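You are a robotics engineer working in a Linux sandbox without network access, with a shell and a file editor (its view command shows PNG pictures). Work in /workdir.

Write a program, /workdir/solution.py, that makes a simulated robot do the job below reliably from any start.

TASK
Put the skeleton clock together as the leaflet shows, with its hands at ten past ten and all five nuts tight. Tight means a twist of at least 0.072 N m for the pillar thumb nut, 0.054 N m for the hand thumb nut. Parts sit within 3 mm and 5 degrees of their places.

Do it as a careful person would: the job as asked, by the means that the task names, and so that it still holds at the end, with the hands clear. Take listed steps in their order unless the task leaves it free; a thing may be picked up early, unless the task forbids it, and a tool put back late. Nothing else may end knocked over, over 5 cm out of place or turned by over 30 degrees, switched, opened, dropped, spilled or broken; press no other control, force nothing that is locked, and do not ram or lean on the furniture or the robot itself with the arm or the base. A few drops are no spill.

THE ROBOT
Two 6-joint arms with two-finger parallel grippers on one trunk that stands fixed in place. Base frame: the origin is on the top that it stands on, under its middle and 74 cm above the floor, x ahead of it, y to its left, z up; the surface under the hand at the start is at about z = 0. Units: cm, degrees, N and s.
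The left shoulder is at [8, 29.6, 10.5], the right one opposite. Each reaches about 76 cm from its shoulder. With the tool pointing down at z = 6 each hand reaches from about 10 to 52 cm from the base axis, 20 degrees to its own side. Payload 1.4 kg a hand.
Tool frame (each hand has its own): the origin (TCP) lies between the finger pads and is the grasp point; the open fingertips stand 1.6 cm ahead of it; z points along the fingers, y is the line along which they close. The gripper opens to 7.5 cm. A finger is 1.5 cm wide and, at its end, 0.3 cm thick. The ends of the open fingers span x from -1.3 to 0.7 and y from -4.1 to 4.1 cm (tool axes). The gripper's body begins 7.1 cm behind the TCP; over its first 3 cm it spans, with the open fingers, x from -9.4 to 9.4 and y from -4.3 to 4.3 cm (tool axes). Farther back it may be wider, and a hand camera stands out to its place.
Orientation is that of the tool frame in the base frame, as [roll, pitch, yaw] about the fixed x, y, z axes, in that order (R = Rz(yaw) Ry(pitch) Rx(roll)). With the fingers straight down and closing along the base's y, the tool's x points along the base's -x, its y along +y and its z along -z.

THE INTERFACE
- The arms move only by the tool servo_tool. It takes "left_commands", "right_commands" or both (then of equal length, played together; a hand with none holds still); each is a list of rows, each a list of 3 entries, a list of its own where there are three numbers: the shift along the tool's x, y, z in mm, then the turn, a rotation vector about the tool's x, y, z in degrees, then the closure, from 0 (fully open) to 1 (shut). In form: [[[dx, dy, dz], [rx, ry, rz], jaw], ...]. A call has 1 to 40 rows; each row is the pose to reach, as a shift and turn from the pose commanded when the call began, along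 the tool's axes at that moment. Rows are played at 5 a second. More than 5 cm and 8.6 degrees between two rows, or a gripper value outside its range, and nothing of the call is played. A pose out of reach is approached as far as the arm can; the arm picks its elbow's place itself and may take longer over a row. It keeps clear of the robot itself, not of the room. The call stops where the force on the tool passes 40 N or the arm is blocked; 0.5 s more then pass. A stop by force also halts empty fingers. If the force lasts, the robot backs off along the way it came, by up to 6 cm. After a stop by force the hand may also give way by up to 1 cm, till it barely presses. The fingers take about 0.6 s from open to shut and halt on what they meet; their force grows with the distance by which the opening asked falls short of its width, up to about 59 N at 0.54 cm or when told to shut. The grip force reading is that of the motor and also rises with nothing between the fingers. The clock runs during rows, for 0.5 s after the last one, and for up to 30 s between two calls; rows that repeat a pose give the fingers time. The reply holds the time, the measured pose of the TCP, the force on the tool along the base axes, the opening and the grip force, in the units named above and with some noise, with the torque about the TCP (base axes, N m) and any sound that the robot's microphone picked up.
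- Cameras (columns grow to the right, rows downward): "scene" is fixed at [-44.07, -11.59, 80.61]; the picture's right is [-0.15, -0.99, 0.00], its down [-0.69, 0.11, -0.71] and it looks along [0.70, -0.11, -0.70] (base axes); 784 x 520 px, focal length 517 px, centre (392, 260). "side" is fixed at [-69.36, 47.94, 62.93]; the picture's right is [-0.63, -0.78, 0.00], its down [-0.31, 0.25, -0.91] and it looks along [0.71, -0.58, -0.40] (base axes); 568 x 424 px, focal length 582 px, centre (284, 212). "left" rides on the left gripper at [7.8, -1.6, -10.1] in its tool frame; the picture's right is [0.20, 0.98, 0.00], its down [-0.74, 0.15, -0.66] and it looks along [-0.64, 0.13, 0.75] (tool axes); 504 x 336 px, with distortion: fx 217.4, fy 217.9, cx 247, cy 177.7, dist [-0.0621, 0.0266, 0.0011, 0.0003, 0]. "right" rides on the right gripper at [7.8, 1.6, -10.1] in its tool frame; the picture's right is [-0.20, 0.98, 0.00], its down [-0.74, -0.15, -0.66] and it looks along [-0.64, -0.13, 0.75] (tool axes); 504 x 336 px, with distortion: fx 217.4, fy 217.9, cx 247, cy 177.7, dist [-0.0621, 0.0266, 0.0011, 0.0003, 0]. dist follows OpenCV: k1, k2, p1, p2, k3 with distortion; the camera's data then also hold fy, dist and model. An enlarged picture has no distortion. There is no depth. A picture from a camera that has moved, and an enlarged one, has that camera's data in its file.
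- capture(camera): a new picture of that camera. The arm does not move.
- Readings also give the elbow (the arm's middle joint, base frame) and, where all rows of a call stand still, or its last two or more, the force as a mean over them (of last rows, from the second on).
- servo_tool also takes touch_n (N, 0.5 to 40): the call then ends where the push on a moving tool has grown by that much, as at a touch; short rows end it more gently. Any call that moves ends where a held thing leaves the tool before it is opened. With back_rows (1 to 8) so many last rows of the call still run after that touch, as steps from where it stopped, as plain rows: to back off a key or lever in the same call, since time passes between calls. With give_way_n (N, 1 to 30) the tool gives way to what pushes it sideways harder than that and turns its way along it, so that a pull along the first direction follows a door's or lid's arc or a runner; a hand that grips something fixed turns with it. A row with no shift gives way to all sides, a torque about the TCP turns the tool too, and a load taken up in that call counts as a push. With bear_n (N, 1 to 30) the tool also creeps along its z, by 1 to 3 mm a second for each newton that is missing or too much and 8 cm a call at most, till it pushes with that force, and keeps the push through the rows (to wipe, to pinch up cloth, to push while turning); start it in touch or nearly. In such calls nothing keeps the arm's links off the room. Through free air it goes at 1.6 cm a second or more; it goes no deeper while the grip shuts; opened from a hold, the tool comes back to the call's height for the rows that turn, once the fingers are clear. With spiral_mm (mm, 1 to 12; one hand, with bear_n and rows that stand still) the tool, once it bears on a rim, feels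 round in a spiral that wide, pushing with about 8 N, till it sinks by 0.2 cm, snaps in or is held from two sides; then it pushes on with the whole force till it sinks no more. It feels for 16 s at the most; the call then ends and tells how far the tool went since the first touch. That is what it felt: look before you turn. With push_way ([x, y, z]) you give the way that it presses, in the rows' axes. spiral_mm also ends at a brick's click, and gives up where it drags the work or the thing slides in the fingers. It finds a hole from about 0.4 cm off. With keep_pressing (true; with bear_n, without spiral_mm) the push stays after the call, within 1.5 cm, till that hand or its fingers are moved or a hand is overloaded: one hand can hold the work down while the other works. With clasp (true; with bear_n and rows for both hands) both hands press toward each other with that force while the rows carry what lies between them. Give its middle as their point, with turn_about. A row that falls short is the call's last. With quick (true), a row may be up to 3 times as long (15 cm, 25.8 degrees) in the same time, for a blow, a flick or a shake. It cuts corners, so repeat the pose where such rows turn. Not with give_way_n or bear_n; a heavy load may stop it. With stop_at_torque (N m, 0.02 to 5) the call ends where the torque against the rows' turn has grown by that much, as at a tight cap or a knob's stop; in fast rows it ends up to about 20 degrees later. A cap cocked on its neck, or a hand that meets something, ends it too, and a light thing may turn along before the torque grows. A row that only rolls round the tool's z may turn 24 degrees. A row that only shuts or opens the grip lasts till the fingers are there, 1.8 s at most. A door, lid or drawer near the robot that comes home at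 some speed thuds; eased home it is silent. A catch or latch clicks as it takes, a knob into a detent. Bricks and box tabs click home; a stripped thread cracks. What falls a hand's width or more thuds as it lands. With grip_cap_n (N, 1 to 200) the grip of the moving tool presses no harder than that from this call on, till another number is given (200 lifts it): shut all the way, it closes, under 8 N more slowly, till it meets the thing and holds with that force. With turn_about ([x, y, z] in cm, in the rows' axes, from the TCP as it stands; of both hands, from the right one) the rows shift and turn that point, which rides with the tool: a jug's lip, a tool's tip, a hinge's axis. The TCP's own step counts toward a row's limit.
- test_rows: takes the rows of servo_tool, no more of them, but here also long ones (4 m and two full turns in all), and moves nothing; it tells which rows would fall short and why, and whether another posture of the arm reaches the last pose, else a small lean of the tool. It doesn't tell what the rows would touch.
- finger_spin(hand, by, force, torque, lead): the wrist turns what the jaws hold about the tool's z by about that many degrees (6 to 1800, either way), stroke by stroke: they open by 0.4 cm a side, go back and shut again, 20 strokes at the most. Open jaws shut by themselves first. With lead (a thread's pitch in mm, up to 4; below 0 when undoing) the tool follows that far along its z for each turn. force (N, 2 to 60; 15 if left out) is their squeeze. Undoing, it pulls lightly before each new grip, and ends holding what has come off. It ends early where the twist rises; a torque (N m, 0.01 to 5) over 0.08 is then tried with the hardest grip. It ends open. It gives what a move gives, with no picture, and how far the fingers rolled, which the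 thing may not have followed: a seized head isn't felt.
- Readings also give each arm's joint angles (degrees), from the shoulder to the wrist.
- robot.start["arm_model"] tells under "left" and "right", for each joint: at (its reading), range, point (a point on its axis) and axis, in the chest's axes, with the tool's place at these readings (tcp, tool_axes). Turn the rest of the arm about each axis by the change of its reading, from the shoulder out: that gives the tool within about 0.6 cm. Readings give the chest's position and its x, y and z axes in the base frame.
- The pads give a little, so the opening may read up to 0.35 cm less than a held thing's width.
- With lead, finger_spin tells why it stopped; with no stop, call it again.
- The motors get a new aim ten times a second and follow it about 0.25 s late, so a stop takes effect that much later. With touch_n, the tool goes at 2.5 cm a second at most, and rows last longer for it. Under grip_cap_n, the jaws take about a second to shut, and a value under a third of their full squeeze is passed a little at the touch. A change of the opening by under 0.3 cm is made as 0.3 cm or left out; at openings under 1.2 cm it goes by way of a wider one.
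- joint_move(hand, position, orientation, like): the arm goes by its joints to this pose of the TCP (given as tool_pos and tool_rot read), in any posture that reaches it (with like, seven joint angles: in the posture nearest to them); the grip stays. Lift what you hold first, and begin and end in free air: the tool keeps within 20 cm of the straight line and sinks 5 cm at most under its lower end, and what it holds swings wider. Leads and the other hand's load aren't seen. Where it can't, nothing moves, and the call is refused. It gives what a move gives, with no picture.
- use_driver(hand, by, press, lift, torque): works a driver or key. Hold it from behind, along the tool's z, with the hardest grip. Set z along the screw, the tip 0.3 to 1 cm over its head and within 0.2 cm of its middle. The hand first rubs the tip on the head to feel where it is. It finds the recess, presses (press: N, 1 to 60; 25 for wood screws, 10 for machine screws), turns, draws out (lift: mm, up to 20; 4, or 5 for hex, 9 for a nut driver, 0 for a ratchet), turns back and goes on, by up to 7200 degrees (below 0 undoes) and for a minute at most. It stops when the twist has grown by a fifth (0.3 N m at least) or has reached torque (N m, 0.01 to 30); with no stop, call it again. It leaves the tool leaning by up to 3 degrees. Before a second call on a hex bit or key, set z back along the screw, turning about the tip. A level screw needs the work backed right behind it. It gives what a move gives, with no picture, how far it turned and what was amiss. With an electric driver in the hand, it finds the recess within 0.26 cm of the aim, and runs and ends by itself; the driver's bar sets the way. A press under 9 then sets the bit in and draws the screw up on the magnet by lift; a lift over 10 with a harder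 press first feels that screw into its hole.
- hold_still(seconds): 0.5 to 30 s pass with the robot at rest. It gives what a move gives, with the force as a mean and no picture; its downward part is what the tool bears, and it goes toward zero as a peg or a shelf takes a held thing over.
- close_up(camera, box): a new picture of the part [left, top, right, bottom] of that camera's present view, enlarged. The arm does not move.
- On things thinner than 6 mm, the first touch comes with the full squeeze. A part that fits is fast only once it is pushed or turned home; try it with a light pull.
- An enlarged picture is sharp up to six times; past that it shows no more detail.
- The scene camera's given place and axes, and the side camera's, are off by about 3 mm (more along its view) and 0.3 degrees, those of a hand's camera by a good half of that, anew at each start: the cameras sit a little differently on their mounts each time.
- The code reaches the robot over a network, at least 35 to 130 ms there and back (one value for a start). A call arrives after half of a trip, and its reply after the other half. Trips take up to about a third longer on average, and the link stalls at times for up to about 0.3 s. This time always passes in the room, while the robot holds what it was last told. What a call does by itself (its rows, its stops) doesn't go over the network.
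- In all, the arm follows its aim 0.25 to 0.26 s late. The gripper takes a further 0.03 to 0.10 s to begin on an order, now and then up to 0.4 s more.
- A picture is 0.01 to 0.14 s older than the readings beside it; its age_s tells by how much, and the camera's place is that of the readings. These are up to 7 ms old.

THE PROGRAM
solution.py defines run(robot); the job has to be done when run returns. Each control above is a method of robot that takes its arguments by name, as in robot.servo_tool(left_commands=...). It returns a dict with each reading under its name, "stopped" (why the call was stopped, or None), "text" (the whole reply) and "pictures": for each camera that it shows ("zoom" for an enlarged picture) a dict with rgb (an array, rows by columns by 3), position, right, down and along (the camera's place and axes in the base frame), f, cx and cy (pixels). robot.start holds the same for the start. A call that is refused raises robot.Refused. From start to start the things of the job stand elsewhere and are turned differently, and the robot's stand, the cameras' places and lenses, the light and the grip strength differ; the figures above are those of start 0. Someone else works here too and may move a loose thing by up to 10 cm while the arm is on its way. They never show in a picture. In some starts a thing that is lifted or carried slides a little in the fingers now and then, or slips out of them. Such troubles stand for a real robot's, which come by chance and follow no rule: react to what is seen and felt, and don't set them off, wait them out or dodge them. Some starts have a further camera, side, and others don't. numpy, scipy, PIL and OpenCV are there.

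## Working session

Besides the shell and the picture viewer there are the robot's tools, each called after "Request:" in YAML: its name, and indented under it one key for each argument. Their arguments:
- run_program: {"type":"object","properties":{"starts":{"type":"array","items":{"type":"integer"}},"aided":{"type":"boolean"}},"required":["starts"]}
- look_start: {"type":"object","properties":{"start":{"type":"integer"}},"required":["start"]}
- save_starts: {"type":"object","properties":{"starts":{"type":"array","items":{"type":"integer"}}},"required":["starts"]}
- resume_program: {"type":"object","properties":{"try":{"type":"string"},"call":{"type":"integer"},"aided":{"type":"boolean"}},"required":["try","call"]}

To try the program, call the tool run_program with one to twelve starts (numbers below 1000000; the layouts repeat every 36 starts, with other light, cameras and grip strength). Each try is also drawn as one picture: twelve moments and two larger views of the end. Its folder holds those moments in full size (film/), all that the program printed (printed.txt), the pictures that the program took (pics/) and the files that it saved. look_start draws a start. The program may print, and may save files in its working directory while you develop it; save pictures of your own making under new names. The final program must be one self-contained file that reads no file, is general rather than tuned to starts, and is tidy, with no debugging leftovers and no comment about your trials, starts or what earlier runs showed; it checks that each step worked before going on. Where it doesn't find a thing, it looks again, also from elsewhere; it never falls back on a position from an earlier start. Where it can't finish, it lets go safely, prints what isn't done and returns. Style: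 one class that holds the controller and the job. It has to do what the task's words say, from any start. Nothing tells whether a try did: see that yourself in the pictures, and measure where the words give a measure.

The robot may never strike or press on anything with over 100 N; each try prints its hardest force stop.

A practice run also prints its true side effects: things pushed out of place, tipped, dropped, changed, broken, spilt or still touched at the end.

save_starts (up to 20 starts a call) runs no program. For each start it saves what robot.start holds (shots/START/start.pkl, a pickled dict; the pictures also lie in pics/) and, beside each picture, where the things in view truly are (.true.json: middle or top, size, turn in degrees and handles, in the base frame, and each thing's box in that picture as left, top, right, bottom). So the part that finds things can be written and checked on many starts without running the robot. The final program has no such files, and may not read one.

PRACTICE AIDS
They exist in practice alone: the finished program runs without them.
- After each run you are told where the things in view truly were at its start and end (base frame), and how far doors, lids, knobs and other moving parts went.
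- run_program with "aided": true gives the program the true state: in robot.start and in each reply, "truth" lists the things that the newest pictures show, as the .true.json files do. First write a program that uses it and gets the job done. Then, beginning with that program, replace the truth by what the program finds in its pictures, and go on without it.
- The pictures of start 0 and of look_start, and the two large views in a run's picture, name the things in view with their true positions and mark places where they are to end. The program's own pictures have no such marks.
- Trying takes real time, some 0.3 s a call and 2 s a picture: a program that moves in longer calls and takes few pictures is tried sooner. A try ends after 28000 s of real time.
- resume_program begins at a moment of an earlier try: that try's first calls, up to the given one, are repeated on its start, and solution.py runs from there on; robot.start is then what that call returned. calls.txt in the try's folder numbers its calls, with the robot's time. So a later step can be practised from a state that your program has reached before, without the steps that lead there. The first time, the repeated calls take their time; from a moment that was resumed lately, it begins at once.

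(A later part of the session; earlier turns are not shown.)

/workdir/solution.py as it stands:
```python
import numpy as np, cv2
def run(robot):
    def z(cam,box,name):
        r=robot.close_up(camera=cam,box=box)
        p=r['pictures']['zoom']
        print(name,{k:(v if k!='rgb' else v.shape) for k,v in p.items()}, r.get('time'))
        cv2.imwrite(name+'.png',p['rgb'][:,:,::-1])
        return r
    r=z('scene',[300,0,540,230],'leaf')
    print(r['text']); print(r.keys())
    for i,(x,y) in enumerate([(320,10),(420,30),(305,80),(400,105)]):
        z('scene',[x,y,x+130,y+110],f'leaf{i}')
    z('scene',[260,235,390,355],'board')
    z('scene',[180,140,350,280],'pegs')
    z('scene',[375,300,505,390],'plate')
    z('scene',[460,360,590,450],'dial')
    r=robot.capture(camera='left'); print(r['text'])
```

View /workdir/tmp/a.png

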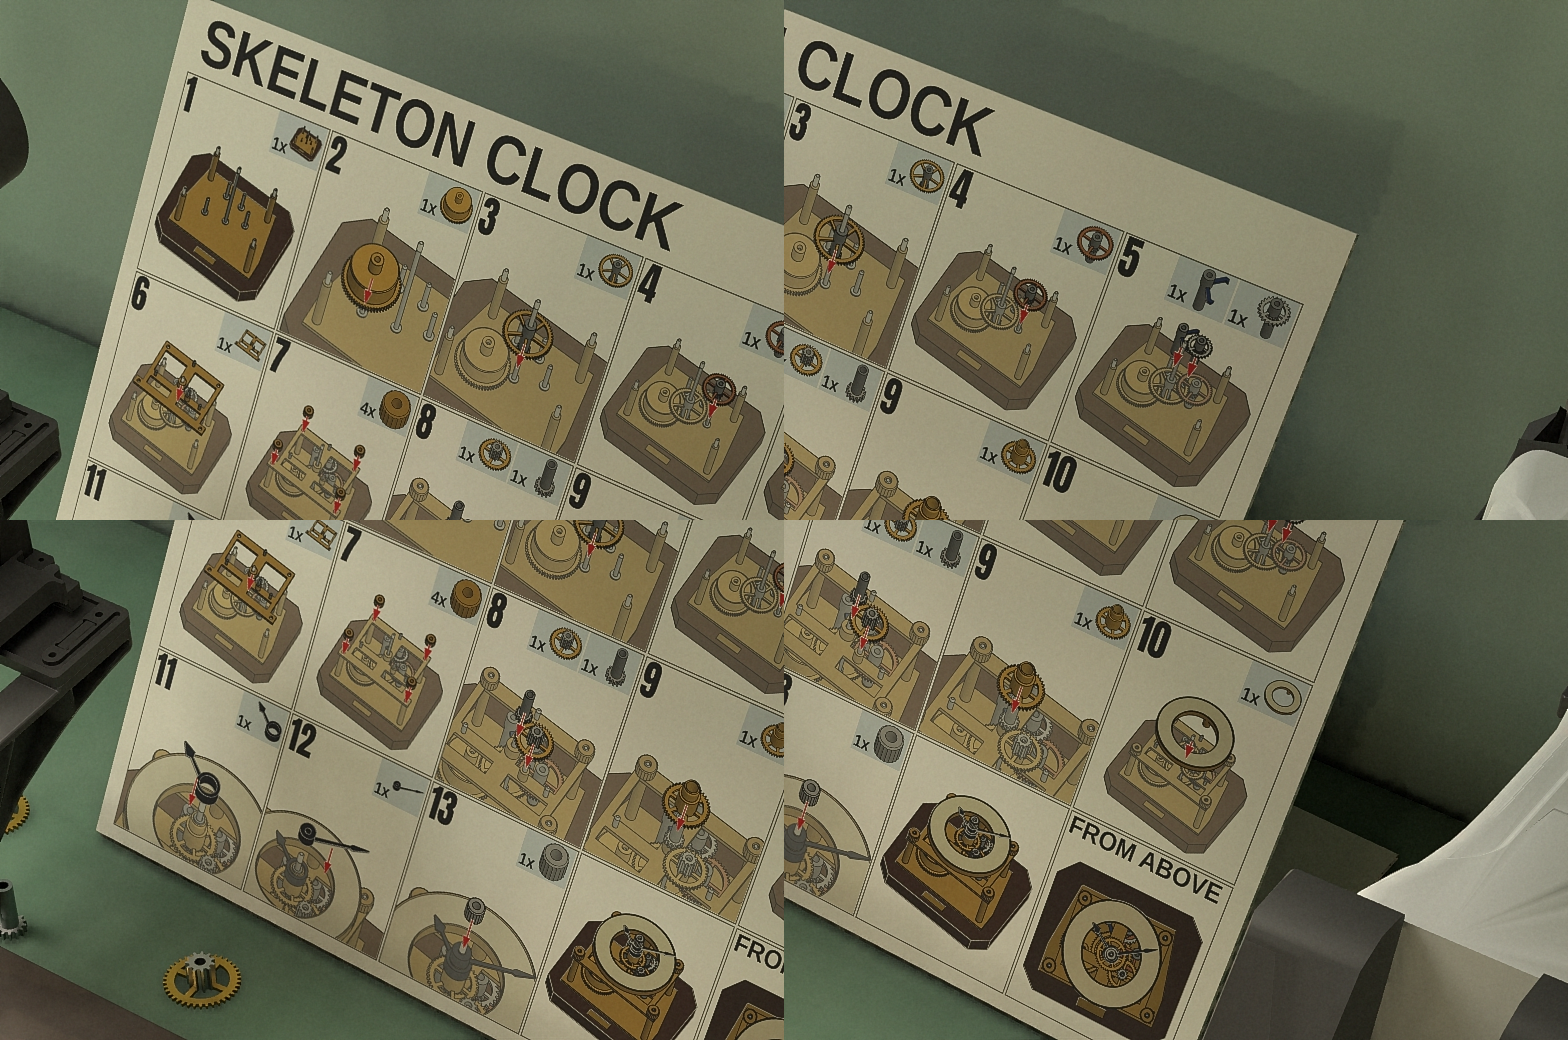

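View /workdir/tmp/b.png

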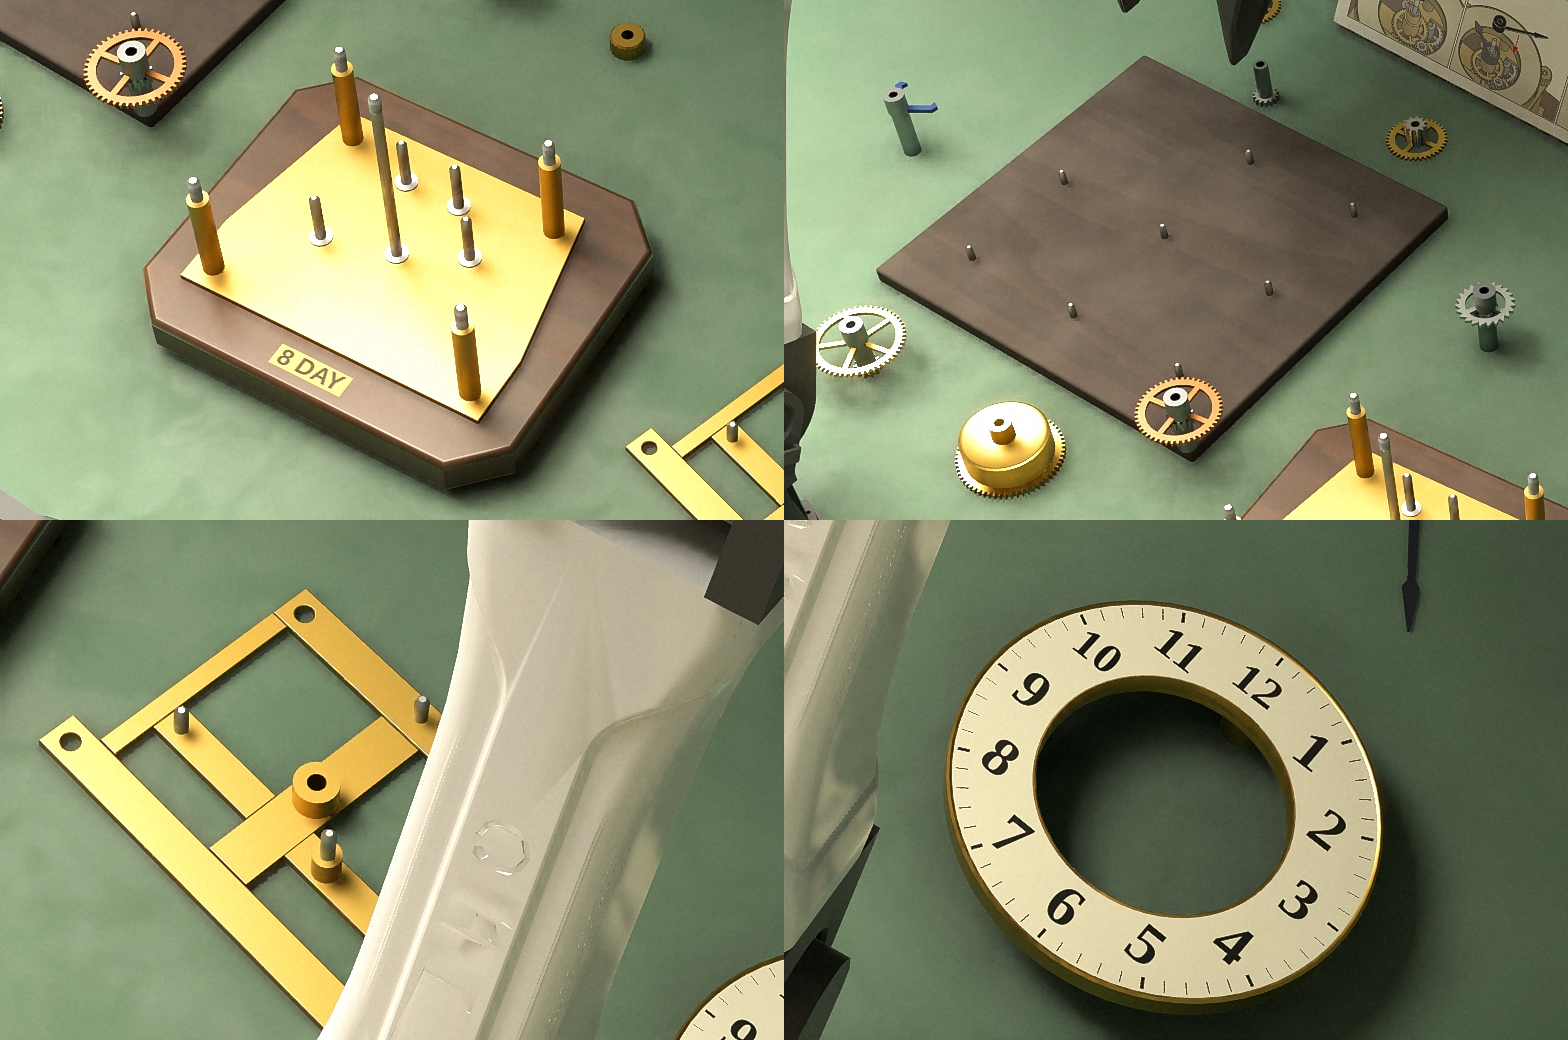

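View /workdir/runs/004_start4/film.png

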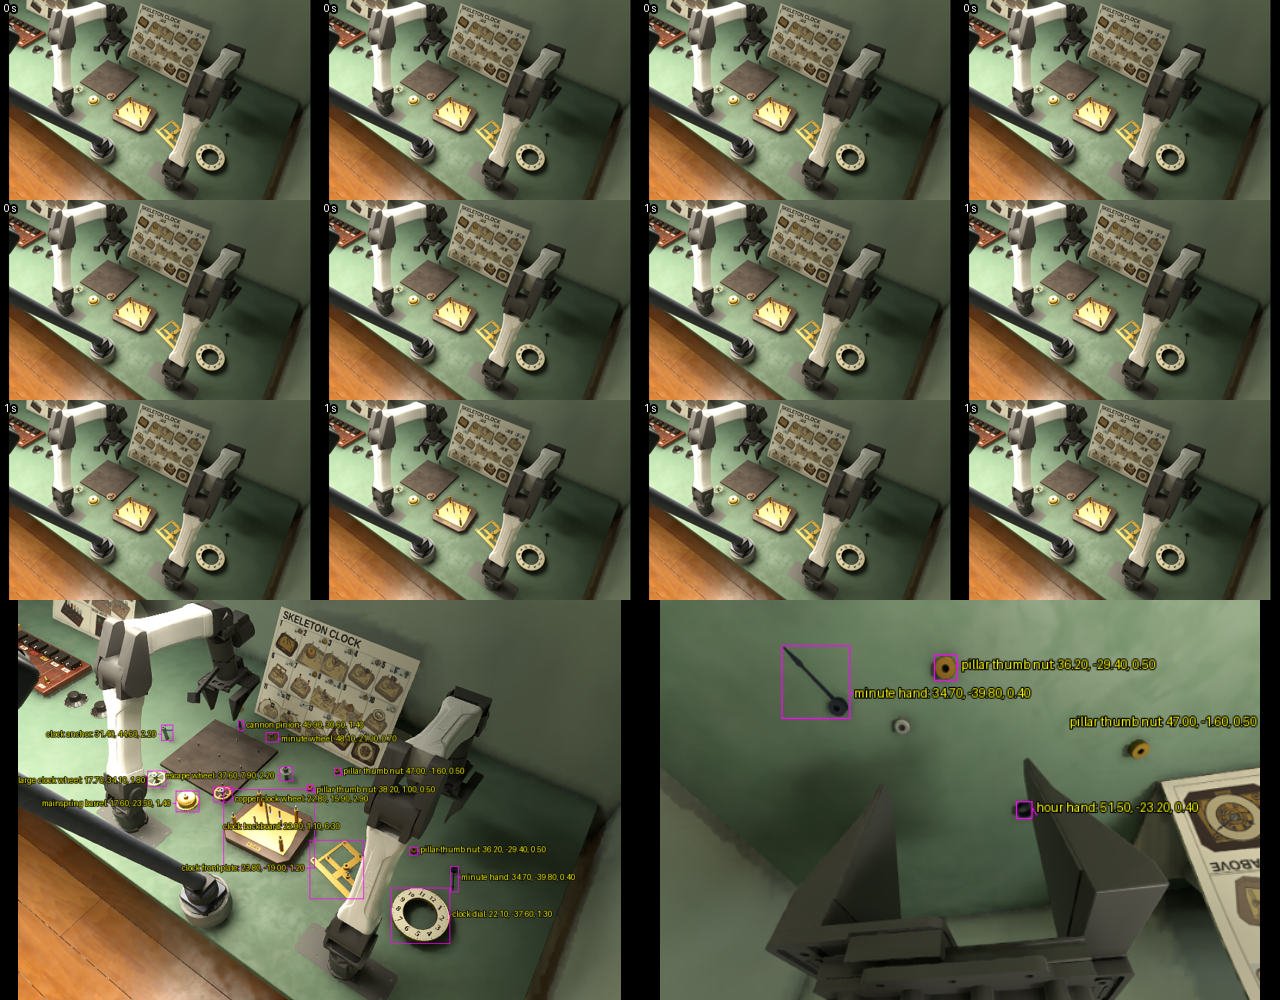

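```bash
cd /workdir; cat > tmp/lay2.py <<'E'
import pickle,numpy as np
A=pickle.load(open('tmp/allth.pkl','rb'))
L=np.array([6,30]);R=np.array([6,-30])
sh={'mainspring barrel':'bar','large clock wheel':'lrg','copper clock wheel':'cop','escape wheel':'esc','clock anchor':'anc','clock front plate':'plt','cannon pinion':'can','minute wheel':'mw','hour wheel':'hw','clock dial':'dial','hour hand':'hh','minute hand':'mh','pillar thumb nut':'n','hand thumb nut':'hn','clock backboard':'BB','leaflet':'leaf'}
for s,th in A.items():
    o=f'{s:2d} '
    for t in th:
        c=np.array(t['centre'][:2]); dl=np.linalg.norm(c-L); dr=np.linalg.norm(c-R)
        n=sh[t['name']]
        if n=='BB': o+=f'BB L{dl:.0f} R{dr:.0f} | '
        else:
            f=''
            if min(dl,dr)>48 or min(dl,dr)<16 or t['tilt']>0 or (dl>48 and n in 'bar lrg cop esc anc can mw hw'.split()) or (dr>48 and n in 'plt dial hh mh n hn'.split()): o+=f"{n}(L{dl:.0f} R{dr:.0f}{' t%d'%t['tilt'] if t['tilt'] else ''}) "
    print(o)
E
python3 tmp/lay2.py
python3 - <<'E'
import pickle,json,glob,cv2,numpy as np
tiles=[]
for s in range(36):
  for cam in ['scene','side']:
    im=cv2.imread(f'/workdir/shots/{s}/pics/000_{cam}.png')
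    for t in json.load(open(f'/workdir/shots/{s}/pics/000_{cam}.true.json'))['things']:
        if t['tilt']>0 and 'box' in t:
            b=t['box'];cx=(b[0]+b[2])/2;cy=(b[1]+b[3])/2
            p=cv2.getRectSubPix(im,(56,56),(cx,cy));p=cv2.resize(p,(224,224),interpolation=cv2.INTER_CUBIC)
            cv2.putText(p,f"{s} {t['name'][:8]} {t['tilt']} z{t['foot_top_z'][0]}",(2,14),0,.5,(255,255,255),1)
            tiles.append(p)
while len(tiles)%8: tiles.append(np.zeros_like(tiles[0]))
cv2.imwrite('/workdir/tmp/a.png',np.vstack([np.hstack(tiles[i:i+8]) for i in range(0,len(tiles),8)]))
E
```

```text
 0 BB L63 R30 | esc(L73 R21) anc(L55 R39) hh(L100 R65) mh(L89 R68) n(L90 R56) 
 1 BB L26 R56 | cop(L10 R60) anc(L50 R98) mw(L13 R54) hw(L50 R93) n(L41 R60) n(L47 R51) 
 2 BB L41 R25 | esc(L49 R37) mw(L51 R51) 
 3 BB L43 R29 | bar(L37 R70 t20) esc(L15 R45) anc(L12 R64) can(L52 R37) mw(L12 R52) 
 4 BB L33 R35 | bar(L13 R55) lrg(L12 R65) n(L52 R50) 
 5 BB L45 R32 | cop(L48 R57) esc(L48 R75 t74) can(L50 R45) 
 6 BB L50 R21 | bar(L16 R47) anc(L56 R43) can(L49 R59 t95) n(L61 R12) 
 7 BB L17 R56 | anc(L49 R96) hw(L25 R80 t26) n(L37 R66) n(L42 R65) n(L51 R48) 
 8 BB L22 R54 | bar(L51 R98) n(L50 R56) n(L45 R54) 
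 9 BB L31 R61 | lrg(L54 R103) esc(L53 R96) n(L46 R62) n(L40 R49) hn(L67 R60) 
10 BB L52 R27 | lrg(L12 R52) cop(L53 R12) hw(L53 R43) mh(L101 R59) 
11 BB L27 R48 | hw(L20 R77 t28) n(L41 R52) 
12 BB L42 R40 | cop(L55 R49) esc(L13 R49) mh(L81 R50) 
13 BB L47 R37 | lrg(L15 R48) cop(L50 R70) esc(L59 R48) can(L54 R51) 
14 BB L48 R38 | can(L51 R52) hw(L37 R70 t31) hh(L82 R48) 
15 BB L49 R22 | bar(L30 R38 t18) lrg(L58 R39) esc(L48 R60) hw(L60 R46) mh(L102 R55) 
16 BB L43 R46 | bar(L16 R58 t17) can(L51 R75) hh(L87 R50) 
17 BB L30 R50 | lrg(L10 R68) esc(L14 R47) mh(L77 R52) n(L48 R51) n(L45 R56) 
18 BB L22 R46 | cop(L51 R89) anc(L52 R44) hw(L22 R77 t29) dial(L61 R15) 
19 BB L26 R58 | esc(L26 R78 t73) can(L51 R96) hw(L12 R67) n(L41 R60) n(L45 R64) n(L58 R51) 
20 BB L32 R42 | lrg(L15 R69) cop(L15 R45) mw(L21 R67 t38) n(L55 R50) n(L48 R54) 
21 BB L31 R52 | bar(L15 R48) lrg(L19 R73 t28) anc(L48 R86) hw(L12 R56) dial(L59 R14) 
22 BB L42 R32 | anc(L52 R42) can(L55 R32) 
23 BB L24 R59 | can(L9 R57) n(L42 R60) 
24 BB L27 R54 | bar(L9 R61 t13) can(L13 R73) leaf(L52 R72) 
25 BB L45 R33 | bar(L36 R70 t15) mw(L48 R50) 
26 BB L44 R48 | mw(L13 R54 t33) mh(L87 R52) 
27 BB L30 R38 | hw(L12 R72) 
28 BB L47 R24 | esc(L59 R35) plt(L65 R16) can(L52 R34) mw(L54 R39) mh(L95 R51) 
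29 BB L34 R35 | cop(L51 R41) mh(L91 R50) 
30 BB L32 R51 | bar(L40 R78 t19) lrg(L12 R52) dial(L60 R16) mh(L79 R51) 
31 BB L42 R31 | anc(L53 R48) can(L12 R48) hw(L13 R53) 
32 BB L64 R32 | lrg(L55 R10) can(L62 R49) mh(L115 R62) 
33 BB L32 R39 | cop(L14 R47 t61) anc(L48 R32) mw(L36 R78 t20) 
34 BB L47 R33 | anc(L66 R37) plt(L61 R14) can(L48 R60) 
35 BB L33 R50 | can(L16 R68 t95) mw(L50 R88) 
```

View /workdir/tmp/a.png

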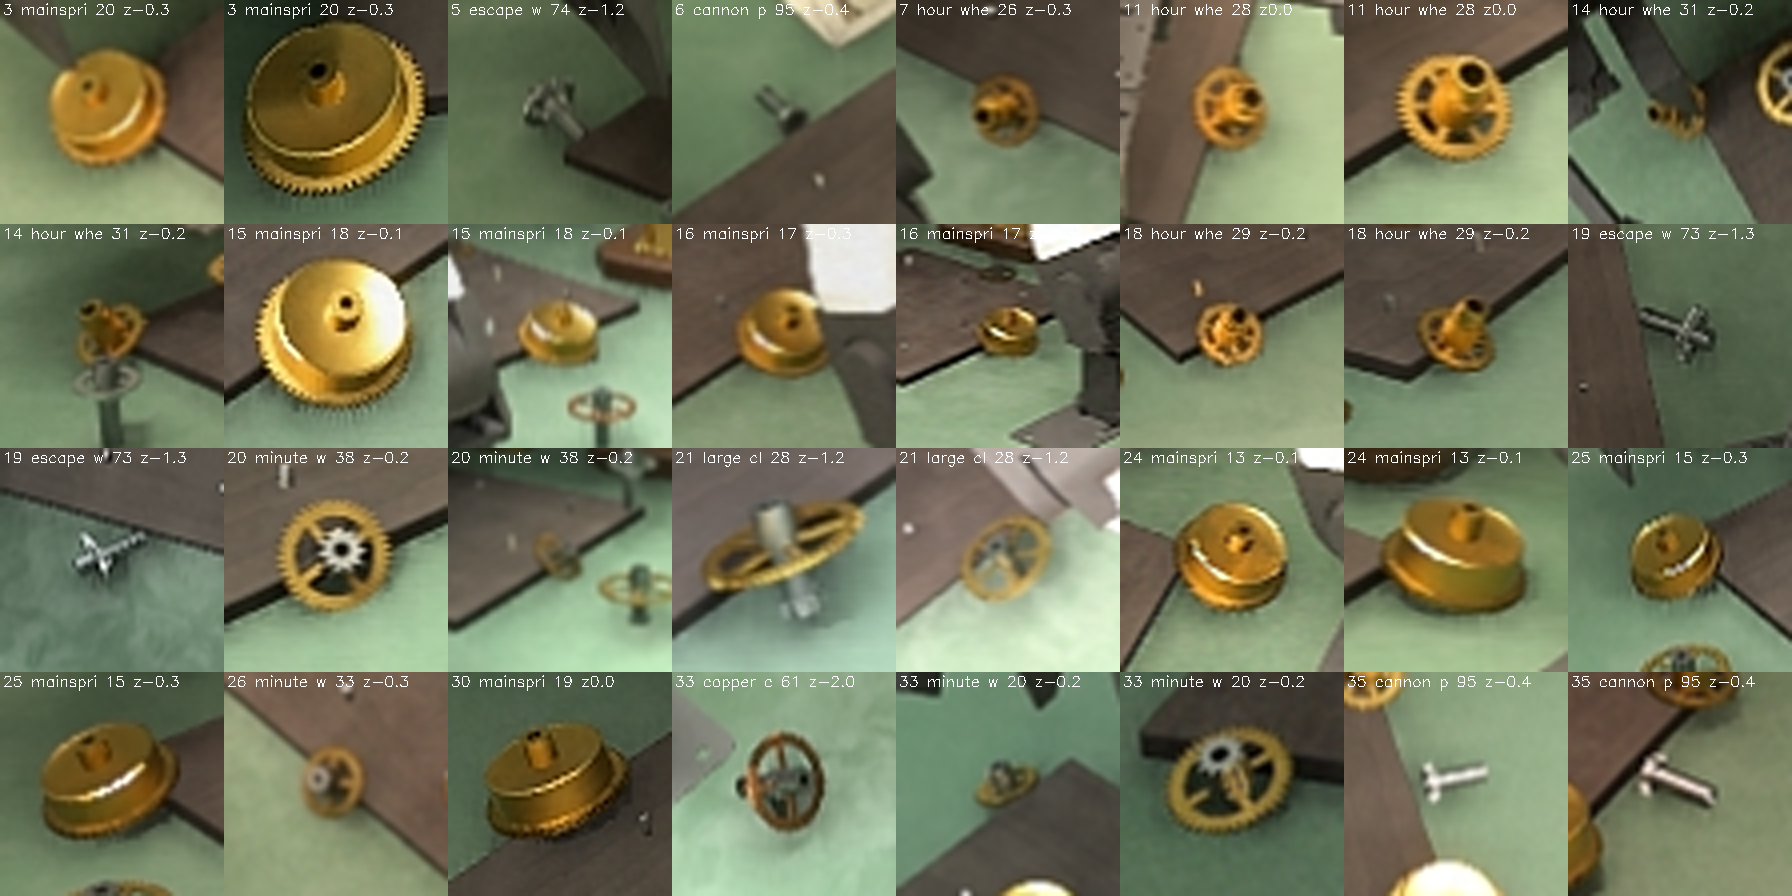

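```bash
mkdir -p /workdir/dev; cd /workdir; cat > dev/base.py <<'E'
import time, pickle
import numpy as np, cv2
from scipy.spatial.transform import Rotation as Rot

def rpy(v): return Rot.from_euler('xyz', v, degrees=True).as_matrix()
def down(yaw=0, pitch=0):
    return Rot.from_euler('z', yaw, degrees=True).as_matrix() @ Rot.from_euler('y', -pitch, degrees=True).as_matrix() @ np.diag([-1., 1, -1])
class B:
    def __init__(s, robot):
        s.r = robot; s.last = dict(robot.start); s.jaw = {'left': 0., 'right': 0.}; s.log=[]
    def upd(s, r):
        s.last.update({k: v for k, v in r.items() if k not in ('pictures',)}); return r
    def pose(s, h): return np.array(s.last[h + '_tool_pos']), rpy(s.last[h + '_tool_rot'])
    def rel(s, h, dp, dr=(0,0,0), jaw=None, step=2.0, astep=6, hold=0, **kw):
        if jaw is not None: s.jaw[h] = jaw
        dp = np.array(dp, float); dr = np.array(dr, float)
        n = int(max(1, np.ceil(np.linalg.norm(dp) / step), np.ceil(np.linalg.norm(dr) / astep)))
        rows = [[(dp * 10 * k / n).tolist(), (dr * k / n).tolist(), s.jaw[h]] for k in range(1, n + 1)]
        rows += [rows[-1]] * hold
        t = time.time()
        r = s.upd(s.r.servo_tool(**{h + '_commands': rows}, **kw)); s.dt = time.time() - t
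        return r
    def go(s, h, p, R=None, **kw):
        p0, R0 = s.pose(h)
        if R is None: R = R0
        return s.rel(h, R0.T @ (np.array(p) - p0), Rot.from_matrix(R0.T @ R).as_rotvec(degrees=True), **kw)
    def show(s, h, tag=''):
        l = s.last
        print(tag, 't', l['time'], l[h + '_tool_pos'], l[h + '_tool_rot'], 'F', l[h + '_ft_force'], 'M', l[h+'_moment'], 'w', l[h + '_width'], l[h+'_finger_force'], 'q', l[h + '_joint angles'], l.get('stopped'), 'dt %.2f' % getattr(s,'dt',0))
    def pic(s, cam, name, box=None):
        t = time.time()
        if box is None: p = s.r.capture(camera=cam)['pictures'][cam]
        else: p = s.r.close_up(camera=cam, box=[float(b) for b in box])['pictures']['zoom']
        s.dt = time.time() - t
        p = dict(p); p['cam']=cam; p['state'] = {k: v for k, v in s.last.items() if k not in ('pictures', 'arm_model', 'text')}
        pickle.dump(p, open(name + '.pkl', 'wb'))
        return p
    def zoom(s, cam, name, P, z=6):
        c = s.r.start['pictures'][cam]
        H, W = c['rgb'].shape[:2]
        if cam in ('left', 'right'):
            sg = 1 if cam == 'left' else -1
            p, R = s.pose(cam)
            c0 = s.r.start['pictures'][cam]; p0 = np.array(s.r.start[cam+'_tool_pos']); R0 = rpy(s.r.start[cam+'_tool_rot'])
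            pos = p + R @ R0.T @ (c0['position'] - p0); A = np.array([c0['right'], c0['down'], c0['along']]) @ R0 @ R.T
        else:
            pos = c['position']; A = np.array([c['right'], c['down'], c['along']])
        q = A @ (np.array(P) - pos); u = c['cx'] + c['f'] * q[0] / q[2]; v = c['cy'] + c['f'] * q[1] / q[2]
        u = np.clip(u, W/z/2, W - W/z/2); v = np.clip(v, H/z/2, H - H/z/2)
        return s.pic(cam, name, [u - W / z / 2, v - H / z / 2, u + W / z / 2, v + H / z / 2])
E
cat > dev/e1.py <<'E'
def run(robot):
    b = B(robot); h='left'
    r = b.rel(h,[0,0,0]); print(r['text'], list(r.keys()), list(r.get('pictures',{}).keys())); b.show(h)
    r = b.go(h,[32,25,17],down(-20,15)); b.show(h,'go')
    r = b.go(h,[32,25,17],down(-20,15)); b.show(h,'go2')
    r = b.go(h,[32,25,17],down(-20,15)); b.show(h,'go3')
    r = b.go(h,[32,25,17],down(-20,15)); b.show(h,'go4')
    for ax in range(3):
        for sg in (1,-1):
            for k in range(6):
                d=np.zeros(3); d[ax]=sg*.1
                b.rel(h,d); b.show(h,f'step{ax}{sg}')
    p=b.pic('left','a'); print(b.dt)
    p=b.pic('left','b',[200,140,284,196]); print(b.dt,{k:(v if k!='rgb' else v.shape) for k,v in p.items() if k!='state'})
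    p=b.pic('left','c',[0,0,504,336]); print(b.dt,{k:(v if k!='rgb' else v.shape) for k,v in p.items() if k!='state'})
    p=b.pic('left','d',[0,0,84,84]); print(b.dt,{k:(v if k!='rgb' else v.shape) for k,v in p.items() if k!='state'})
    p=b.pic('scene','e'); print(b.dt)
    p=b.pic('scene','f',[0,0,130,86]); print(b.dt)
    t=time.time(); r=robot.hold_still(seconds=20); print(time.time()-t, r['text'])
    t=time.time(); r=robot.test_rows(left_commands=[[[0,0,-200],[0,0,0],0]]); print(time.time()-t, r)
    import os; print(os.cpu_count(), os.getcwd())
    t=time.time(); a=np.random.rand(1000,1000); (a@a); print(time.time()-t)
E
cat dev/base.py dev/e1.py > solution.py
```

```text
(no output)
```

Request:
run_program:
  starts: [4]

```text
start 4: the program ran to its end; ended at 53 s after 49 calls; force stops 0; side effects: none; picture: runs/005_start4/film.png
truly, at the start (base frame, cm): clock backboard middle [22.0, 1.1, 6.3], turned -85.0 degrees; mainspring barrel middle [17.6, 23.5, 1.4], turned 2.0 degrees; large clock wheel middle [17.7, 34.1, 1.8], turned 136.0 degrees; copper clock wheel middle [22.8, 15.9, 2.9], turned -172.0 degrees; escape wheel middle [37.6, 7.9, 2.2], turned 157.0 degrees; clock anchor middle [31.4, 44.6, 2.2], turned -6.0 degrees; clock front plate middle [23.8, -19.0, 1.2], turned -105.0 degrees; cannon pinion middle [45.9, 30.6, 1.4], turned -44.0 degrees; minute wheel middle [48.1, 21.0, 0.7], turned -175.0 degrees; hour wheel middle [51.8, 36.9, 1.1], turned -134.0 degrees; clock dial middle [22.1, -37.6, 1.3], turned -99.0 degrees; hour hand middle [51.5, -23.2, 0.4], turned 25.0 degrees; minute hand middle [34.7, -39.8, 0.4], turned 111.0 degrees; pillar thumb nut middle [38.2, 1.0, 0.5], turned 172.0 degrees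; pillar thumb nut middle [47.0, -1.6, 0.5], turned -151.0 degrees; pillar thumb nut middle [36.2, -29.4, 0.5], turned -34.0 degrees
truly, at the end (base frame, cm): clock backboard middle [22.0, 1.1, 6.3], turned -85.0 degrees; mainspring barrel middle [17.6, 23.5, 1.4], turned 2.0 degrees; large clock wheel middle [17.7, 34.1, 1.8], turned 136.0 degrees; copper clock wheel middle [22.8, 15.9, 2.9], turned -172.0 degrees; escape wheel middle [37.6, 7.9, 2.2], turned 157.0 degrees; clock anchor middle [31.4, 44.6, 2.2], turned -6.0 degrees; clock front plate middle [23.8, -19.0, 1.2], turned -105.0 degrees; cannon pinion middle [45.9, 30.6, 1.4], turned -44.0 degrees; minute wheel middle [48.1, 21.0, 0.7], turned -175.0 degrees; hour wheel middle [51.8, 36.9, 1.1], turned -134.0 degrees; clock dial middle [22.1, -37.6, 1.3], turned -99.0 degrees; hour hand middle [51.5, -23.2, 0.4], turned 25.0 degrees; minute hand middle [34.7, -39.8, 0.4], turned 111.0 degrees; pillar thumb nut middle [38.2, 1.0, 0.5], turned 172.0 degrees; pillar thumb nut middle [47.0, -1.6, 0.5], turned -151.0 degrees; pillar thumb nut middle [36.2, -29.4, 0.5], turned -34.0 degrees
, 99.4, 70.8, 87.3, -9.6] None dt 0.53
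step2-1 t 31.4 [31.89, 24.92, 17.13] [179.9, 16.3, 159.1] F [-2.2, 0.8, -0.1] M [0.03, 0.01, 0.0] w 7.51 0.0 q [11.0, -6.3, 0.0, 99.4, 70.8, 87.3, -9.6] None dt 0.55
step2-1 t 32.2 [31.89, 24.94, 17.13] [179.9, 16.4, 159.1] F [-1.3, 0.2, -1.8] M [0.02, -0.03, 0.0] w 7.51 0.1 q [10.9, -6.3, 0.0, 99.4, 70.8, 87.3, -9.6] None dt 0.59
1.2092721462249756
0.6141016483306885 {'position': array([21.76, 27.19, 24.65]), 'right': array([ 0.1664,  0.9844, -0.0571]), 'down': array([ 0.5444, -0.0434,  0.8377]), 'along': array([ 0.8222, -0.1705, -0.5431]), 'f': 1284.8, 'cx': 281.6, 'cy': 223.7, 'age_s': 0.032, 'rgb': (332, 504, 3), 'cam': 'left'}
0.5879170894622803 {'position': array([21.76, 27.19, 24.65]), 'right': array([ 0.1664,  0.9844, -0.0571]), 'down': array([ 0.5444, -0.0434,  0.8377]), 'along': array([ 0.8222, -0.1705, -0.5431]), 'f': 208.9, 'cx': 247.4, 'cy': 176.1, 'age_s': 0.025, 'rgb': (332, 504, 3), 'cam': 'left'}
0.4949052333831787 {'position': array([21.76, 27.19, 24.65]), 'right': array([ 0.1664,  0.9844, -0.0571]), 'down': array([ 0.5444, -0.0434,  0.8377]), 'along': array([ 0.8222, -0.1705, -0.5431]), 'f': 823.4, 'cx': 1055.7, 'cy': 699.2, 'age_s': 0.052, 'rgb': (332, 504, 3), 'cam': 'left'}
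0.9999344348907471
1.002896785736084
11.449949502944946 time: 53.1
left_tool_pos: [31.99, 24.95, 17.21]
left_tool_rot: [179.9, 16.5, 159.1]
left_ft_force: [-0.9, 1.2, -0.7]
left_mean force: [-1.16, 0.32, -1.06]
left_moment: [0.0, -0.01, 0.0]
left_width: 7.51
left_finger_force: 0.0
left_joint angles: [10.9, -6.3, 0.0, 99.1, 70.9, 87.3, -9.5]
left_elbow: [5.09, 30.2, 36.7]
right_tool_pos: [39.79, -29.49, 12.18]
right_tool_rot: [179.3, -1.3, 179.7]
right_ft_force: [0.1, -0.4, -0.4]
right_mean force: [-0.01, 0.04, 0.03]
right_moment: [-0.01, -0.01, -0.03]
right_width: 7.51
right_finger_force: 0.1
right_joint angles: [0.4, 26.0, 0.0, 73.6, 81.7, 89.3, 0.7]
right_elbow: [19.6, -29.91, 34.21]
chest position: [0.0, 0.0, 10.5]
chest axes: [[1.0, 0.0, 0.0], [0.0, 1.0, 0.0], [0.0, 0.0, 1.0]]
0.7980074882507324 {'stopped': None, 'text': 'left hand would fall short: row 1 (row 1: joint 4 at its end (1 is at the shoulder); short by 13.0 cm and 0.0 degrees; no clear posture reaches the last pose from here)', 'left hand would fall short': 'row 1 (row 1: joint 4 at its end (1 is at the shoulder); short by 13.0 cm and 0.0 degrees; no clear posture reaches the last pose from here)', 'pictures': {}}
2 /workdir/runs/005_start4
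0.04326200485229492
```

```bash
cd /workdir; cat runs/005*/printed.txt | cut -c1-330
```

```text
time: 0.8
left_tool_pos: [39.68, 29.43, 11.45]
left_tool_rot: [-179.3, -0.8, -179.8]
left_ft_force: [0.4, -0.3, -0.3]
left_mean force: [0.18, 0.1, -0.01]
left_moment: [0.0, 0.01, 0.0]
left_width: 7.51
left_finger_force: 0.0
left_joint angles: [0.6, 25.1, 0.0, 76.3, 79.3, 89.3, 0.7]
left_elbow: [19.19, 29.91, 34.41]
right_tool_pos: [39.8, -29.48, 12.18]
right_tool_rot: [179.3, -1.3, 179.7]
right_ft_force: [0.0, 0.9, 0.8]
right_mean force: [0.09, 0.09, -0.09]
right_moment: [-0.01, 0.0, 0.01]
right_width: 7.51
right_finger_force: 0.0
right_joint angles: [0.4, 26.0, 0.0, 73.5, 81.7, 89.3, 0.8]
right_elbow: [19.6, -29.91, 34.21]
left joints allow a turn about the tool's z of: [120.0, -120.0]
chest position: [0.0, 0.0, 10.5]
chest axes: [[1.0, 0.0, 0.0], [0.0, 1.0, 0.0], [0.0, 0.0, 1.0]] ['stopped', 'text', 'time', 'left_tool_pos', 'left_tool_rot', 'left_ft_force', 'left_mean force', 'left_moment', 'left_width', 'left_finger_force', 'left_joint angles', 'left_elbow', 'right_tool_pos', 'right_tool_rot', 'right_ft_force', 'right_mean force', 'right_mo
 t 0.8 [39.68, 29.43, 11.45] [-179.3, -0.8, -179.8] F [0.4, -0.3, -0.3] M [0.0, 0.01, 0.0] w 7.51 0.0 q [0.6, 25.1, 0.0, 76.3, 79.3, 89.3, 0.7] None dt 0.75
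go t 2.5 [32.22, 25.22, 17.2] [179.8, 14.6, 161.1] F [2.1, 0.6, 1.7] M [0.06, 0.03, 0.0] w 7.51 0.0 q [10.5, -4.2, 0.0, 97.1, 72.6, 88.0, -8.1] None dt 1.91
go2 t 3.3 [31.87, 25.07, 16.76] [179.7, 14.5, 159.9] F [3.5, -0.3, 1.6] M [0.04, 0.0, 0.06] w 7.51 0.0 q [11.0, -4.9, 0.0, 98.8, 71.7, 88.0, -8.8] None dt 0.72
go3 t 4.1 [31.94, 24.93, 16.79] [-179.8, 14.8, 159.8] F [2.0, -0.5, 0.0] M [0.02, 0.02, 0.05] w 7.51 0.2 q [11.0, -5.0, 0.0, 98.8, 71.5, 87.5, -8.9] None dt 0.75
go4 t 4.8 [31.92, 24.89, 16.84] [-179.7, 15.0, 159.7] F [1.3, 0.4, 0.9] M [-0.02, 0.0, 0.02] w 7.51 0.2 q [11.0, -5.1, 0.0, 98.8, 71.5, 87.3, -9.0] None dt 0.74
step01 t 5.6 [31.9, 24.84, 16.92] [-179.7, 15.2, 159.7] F [0.8, 0.1, 1.2] M [0.01, 0.02, 0.01] w 7.51 0.1 q [11.0, -5.3, 0.0, 98.8, 71.5, 87.3, -9.0] None dt 0.70
step01 t 6.3 [31.86, 24.88, 16.99] [-179.8, 15.4, 159.7] F [1.5, 0.2, 1.1] M [0.01, 0.05, 0.01] w 7.51 0.1 q [11.0, -5.5, 0.0, 98.9, 71.5, 87.3, -9.0] None dt 1.37
step01 t 7.1 [31.81, 24.89, 17.15] [-179.8, 15.8, 159.7] F [2.2, -0.2, 0.7] M [-0.01, 0.02, 0.02] w 7.51 0.1 q [11.0, -5.9, 0.0, 98.9, 71.5, 87.3, -9.0] None dt 0.56
step01 t 7.9 [31.75, 24.95, 17.15] [-179.9, 15.8, 159.7] F [1.7, -0.5, 1.0] M [-0.02, 0.05, 0.02] w 7.51 0.0 q [10.9, -6.1, 0.0, 99.1, 71.4, 87.3, -9.0] None dt 0.62
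step01 t 8.6 [31.69, 24.97, 17.15] [-179.9, 15.9, 159.7] F [1.9, -0.8, 1.7] M [0.05, 0.03, 0.02] w 7.51 0.0 q [10.9, -6.3, 0.0, 99.3, 71.4, 87.3, -9.0] None dt 0.74
step01 t 9.4 [31.64, 25.0, 17.15] [-179.9, 15.9, 159.7] F [1.6, -1.1, 1.1] M [0.01, 0.03, 0.02] w 7.51 0.0 q [10.8, -6.5, 0.0, 99.4, 71.4, 87.3, -9.1] None dt 0.78
step0-1 t 10.1 [31.49, 25.01, 17.04] [-179.8, 15.7, 159.6] F [2.0, -1.6, 0.2] M [0.03, 0.0, 0.03] w 7.51 0.0 q [10.9, -6.6, 0.0, 99.7, 71.4, 87.3, -9.1] None dt 0.86
step0-1 t 10.9 [31.49, 25.0, 17.05] [-179.8, 15.7, 159.6] F [0.8, 0.2, 0.2] M [0.01, 0.05, 0.01] w 7.51 0.2 q [10.9, -6.6, 0.0, 99.7, 71.4, 87.3, -9.1] None dt 0.95
step0-1 t 11.7 [31.5, 25.03, 17.05] [-179.8, 15.7, 159.7] F [0.1, -0.5, 0.1] M [0.02, 0.0, 0.06] w 7.51 0.2 q [10.9, -6.6, 0.0, 99.7, 71.4, 87.3, -9.1] None dt 1.40
step0-1 t 12.4 [31.5, 25.0, 17.06] [-179.8, 15.6, 159.6] F [0.0, 0.9, -1.6] M [-0.02, 0.01, 0.01] w 7.51 0.0 q [10.9, -6.5, 0.0, 99.6, 71.5, 87.3, -9.1] None dt 0.79
step0-1 t 13.2 [31.51, 24.98, 17.07] [-179.8, 15.6, 159.6] F [-1.7, -0.2, -1.8] M [0.0, 0.01, 0.0] w 7.51 0.1 q [11.0, -6.5, 0.0, 99.6, 71.5, 87.3, -9.1] None dt 0.78
step0-1 t 14.0 [31.51, 24.98, 17.07] [-179.8, 15.7, 159.6] F [-2.5, -0.6, -1.0] M [0.02, 0.02, 0.05] w 7.51 0.1 q [11.0, -6.5, 0.0, 99.6, 71.5, 87.3, -9.1] None dt 0.77
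step11 t 14.7 [31.53, 25.01, 17.07] [-179.8, 15.7, 159.7] F [-2.6, 0.3, -1.1] M [0.01, 0.05, 0.01] w 7.51 0.0 q [10.9, -6.5, 0.0, 99.6, 71.5, 87.3, -9.1] None dt 0.61
step11 t 15.5 [31.56, 25.05, 17.06] [-179.9, 15.7, 159.7] F [-1.3, -0.3, -0.9] M [-0.06, 0.02, 0.04] w 7.51 0.0 q [10.8, -6.5, 0.0, 99.6, 71.5, 87.3, -9.2] None dt 0.96
step11 t 16.2 [31.58, 25.08, 17.06] [-179.9, 15.6, 159.5] F [-2.2, 0.0, -1.1] M [0.04, 0.0, 0.02] w 7.51 0.1 q [10.7, -6.4, 0.0, 99.5, 71.5, 87.3, -9.4] None dt 0.98
step11 t 17.0 [31.59, 25.12, 17.09] [180.0, 15.6, 159.4] F [-2.4, -0.4, -1.7] M [-0.01, 0.02, 0.03] w 7.51 0.1 q [10.7, -6.4, 0.0, 99.5, 71.5, 87.3, -9.6] None dt 1.22
step11 t 17.8 [31.61, 25.17, 17.09] [180.0, 15.6, 159.4] F [-1.8, -0.3, -0.4] M [0.0, 0.03, 0.04] w 7.51 0.0 q [10.6, -6.4, 0.0, 99.5, 71.5, 87.3, -9.7] None dt 0.53
step11 t 18.5 [31.65, 25.32, 17.07] [179.9, 15.6, 159.4] F [-2.1, -0.5, -0.5] M [0.04, 0.04, 0.01] w 7.51 0.2 q [10.3, -6.4, 0.0, 99.5, 71.5, 87.3, -10.0] None dt 0.56
step1-1 t 19.3 [31.65, 25.34, 17.07] [179.9, 15.7, 159.3] F [-1.5, 0.1, -1.1] M [0.05, 0.07, -0.01] w 7.51 0.1 q [10.3, -6.4, 0.0, 99.5, 71.5, 87.3, -10.0] None dt 0.64
step1-1 t 20.1 [31.65, 25.32, 17.08] [179.9, 15.7, 159.3] F [-2.0, -0.3, -1.2] M [0.04, -0.01, 0.0] w 7.51 0.0 q [10.3, -6.4, 0.0, 99.5, 71.5, 87.3, -10.0] None dt 0.64
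step1-1 t 20.8 [31.65, 25.27, 17.08] [179.9, 15.7, 159.2] F [-1.5, 0.1, -0.9] M [0.04, 0.03, 0.01] w 7.51 0.1 q [10.4, -6.4, 0.0, 99.5, 71.5, 87.3, -10.0] None dt 0.66
step1-1 t 21.6 [31.63, 25.23, 17.1] [179.9, 15.7, 159.2] F [-2.2, 0.3, -1.5] M [0.07, -0.02, -0.02] w 7.51 0.0 q [10.5, -6.4, 0.0, 99.4, 71.5, 87.3, -10.0] None dt 0.63
step1-1 t 22.3 [31.63, 25.2, 17.11] [179.9, 15.7, 159.1] F [-1.9, 0.4, -1.6] M [0.04, 0.02, -0.01] w 7.51 0.0 q [10.5, -6.4, 0.0, 99.4, 71.5, 87.3, -10.0] None dt 1.16
step1-1 t 23.1 [31.64, 25.18, 17.12] [179.9, 15.7, 159.1] F [-2.6, 1.5, -0.9] M [0.02, 0.01, 0.01] w 7.51 0.1 q [10.6, -6.4, 0.0, 99.4, 71.5, 87.3, -10.0] None dt 0.62
step21 t 23.9 [31.64, 25.18, 17.1] [179.9, 15.7, 159.1] F [-1.9, 0.1, -1.1] M [0.02, 0.0, 0.0] w 7.51 0.1 q [10.6, -6.4, 0.0, 99.4, 71.5, 87.3, -9.9] None dt 0.56
step21 t 24.6 [31.64, 25.07, 17.12] [180.0, 15.7, 159.1] F [-0.7, 0.8, -0.8] M [0.02, 0.01, 0.0] w 7.51 0.1 q [10.8, -6.4, 0.0, 99.4, 71.5, 87.3, -9.7] None dt 0.63
step21 t 25.4 [31.66, 25.03, 17.12] [180.0, 15.8, 159.1] F [-0.2, 0.5, -1.1] M [0.03, 0.05, -0.06] w 7.51 0.0 q [10.9, -6.4, 0.0, 99.4, 71.4, 87.3, -9.6] None dt 0.66
step21 t 26.1 [31.72, 24.97, 17.09] [-180.0, 16.0, 159.1] F [-0.6, 0.5, 0.7] M [0.02, 0.03, -0.02] w 7.51 0.0 q [11.0, -6.3, 0.0, 99.4, 71.2, 87.3, -9.6] None dt 0.67
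step21 t 26.9 [31.81, 24.96, 17.11] [179.9, 16.2, 159.1] F [0.1, 0.0, 0.8] M [0.04, 0.02, 0.0] w 7.51 0.1 q [11.0, -6.3, 0.0, 99.4, 71.0, 87.3, -9.6] None dt 0.53
step21 t 27.6 [31.89, 24.92, 17.12] [179.9, 16.3, 159.1] F [-0.1, 1.2, 0.6] M [0.04, 0.02, -0.01] w 7.51 0.3 q [10.9, -6.3, 0.0, 99.4, 70.8, 87.3, -9.6] None dt 1.36
step2-1 t 28.4 [31.89, 24.91, 17.12] [179.9, 16.3, 159.1] F [-0.9, 0.7, -0.5] M [0.03, 0.02, -0.05] w 7.51 0.0 q [11.0, -6.3, 0.0, 99.4, 70.8, 87.3, -9.6] None dt 0.75
step2-1 t 29.2 [31.9, 24.94, 17.12] [179.9, 16.3, 159.1] F [-0.7, 0.2, -0.2] M [0.01, -0.01, -0.02] w 7.51 0.1 q [10.9, -6.3, 0.0, 99.4, 70.8, 87.3, -9.6] None dt 0.57
step2-1 t 29.9 [31.89, 24.93, 17.12] [179.9, 16.3, 159.1] F [-0.5, 0.4, -0.3] M [0.0, -0.02, -0.05] w 7.51 0.1 q [10.9, -6.3, 0.0, 99.4, 70.8, 87.3, -9.6] None dt 0.59
step2-1 t 30.7 [31.89, 24.92, 17.12] [179.9, 16.3, 159.1] F [-1.0, 0.1, -1.1] M [-0.02, -0.02, 0.0] w 7.51 0.1 q [11.0, -6.3, 0.0, 99.4, 70.8, 87.3, -9.6] None dt 0.53
step2-1 t 31.4 [31.89, 24.92, 17.13] [179.9, 16.3, 159.1] F [-2.2, 0.8, -0.1] M [0.03, 0.01, 0.0] w 7.51 0.0 q [11.0, -6.3, 0.0, 99.4, 70.8, 87.3, -9.6] None dt 0.55
step2-1 t 32.2 [31.89, 24.94, 17.13] [179.9, 16.4, 159.1] F [-1.3, 0.2, -1.8] M [0.02, -0.03, 0.0] w 7.51 0.1 q [10.9, -6.3, 0.0, 99.4, 70.8, 87.3, -9.6] None dt 0.59
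1.2092721462249756
0.6141016483306885 {'position': array([21.76, 27.19, 24.65]), 'right': array([ 0.1664,  0.9844, -0.0571]), 'down': array([ 0.5444, -0.0434,  0.8377]), 'along': array([ 0.8222, -0.1705, -0.5431]), 'f': 1284.8, 'cx': 281.6, 'cy': 223.7, 'age_s': 0.032, 'rgb': (332, 504, 3), 'cam': 'left'}
0.5879170894622803 {'position': array([21.76, 27.19, 24.65]), 'right': array([ 0.1664,  0.9844, -0.0571]), 'down': array([ 0.5444, -0.0434,  0.8377]), 'along': array([ 0.8222, -0.1705, -0.5431]), 'f': 208.9, 'cx': 247.4, 'cy': 176.1, 'age_s': 0.025, 'rgb': (332, 504, 3), 'cam': 'left'}
0.4949052333831787 {'position': array([21.76, 27.19, 24.65]), 'right': array([ 0.1664,  0.9844, -0.0571]), 'down': array([ 0.5444, -0.0434,  0.8377]), 'along': array([ 0.8222, -0.1705, -0.5431]), 'f': 823.4, 'cx': 1055.7, 'cy': 699.2, 'age_s': 0.052, 'rgb': (332, 504, 3), 'cam': 'left'}
0.9999344348907471
1.002896785736084
11.449949502944946 time: 53.1
left_tool_pos: [31.99, 24.95, 17.21]
left_tool_rot: [179.9, 16.5, 159.1]
left_ft_force: [-0.9, 1.2, -0.7]
left_mean force: [-1.16, 0.32, -1.06]
left_moment: [0.0, -0.01, 0.0]
left_width: 7.51
left_finger_force: 0.0
left_joint angles: [10.9, -6.3, 0.0, 99.1, 70.9, 87.3, -9.5]
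left_elbow: [5.09, 30.2, 36.7]
right_tool_pos: [39.79, -29.49, 12.18]
right_tool_rot: [179.3, -1.3, 179.7]
right_ft_force: [0.1, -0.4, -0.4]
right_mean force: [-0.01, 0.04, 0.03]
right_moment: [-0.01, -0.01, -0.03]
right_width: 7.51
right_finger_force: 0.1
right_joint angles: [0.4, 26.0, 0.0, 73.6, 81.7, 89.3, 0.7]
right_elbow: [19.6, -29.91, 34.21]
chest position: [0.0, 0.0, 10.5]
chest axes: [[1.0, 0.0, 0.0], [0.0, 1.0, 0.0], [0.0, 0.0, 1.0]]
0.7980074882507324 {'stopped': None, 'text': 'left hand would fall short: row 1 (row 1: joint 4 at its end (1 is at the shoulder); short by 13.0 cm and 0.0 degrees; no clear posture reaches the last pose from here)', 'left hand would fall short': 'row 1 (row 1: joint 4 at its end (1 is at the shoulder); short by 13.0 cm and 0.0 
2 /workdir/runs/005_start4
0.04326200485229492
```

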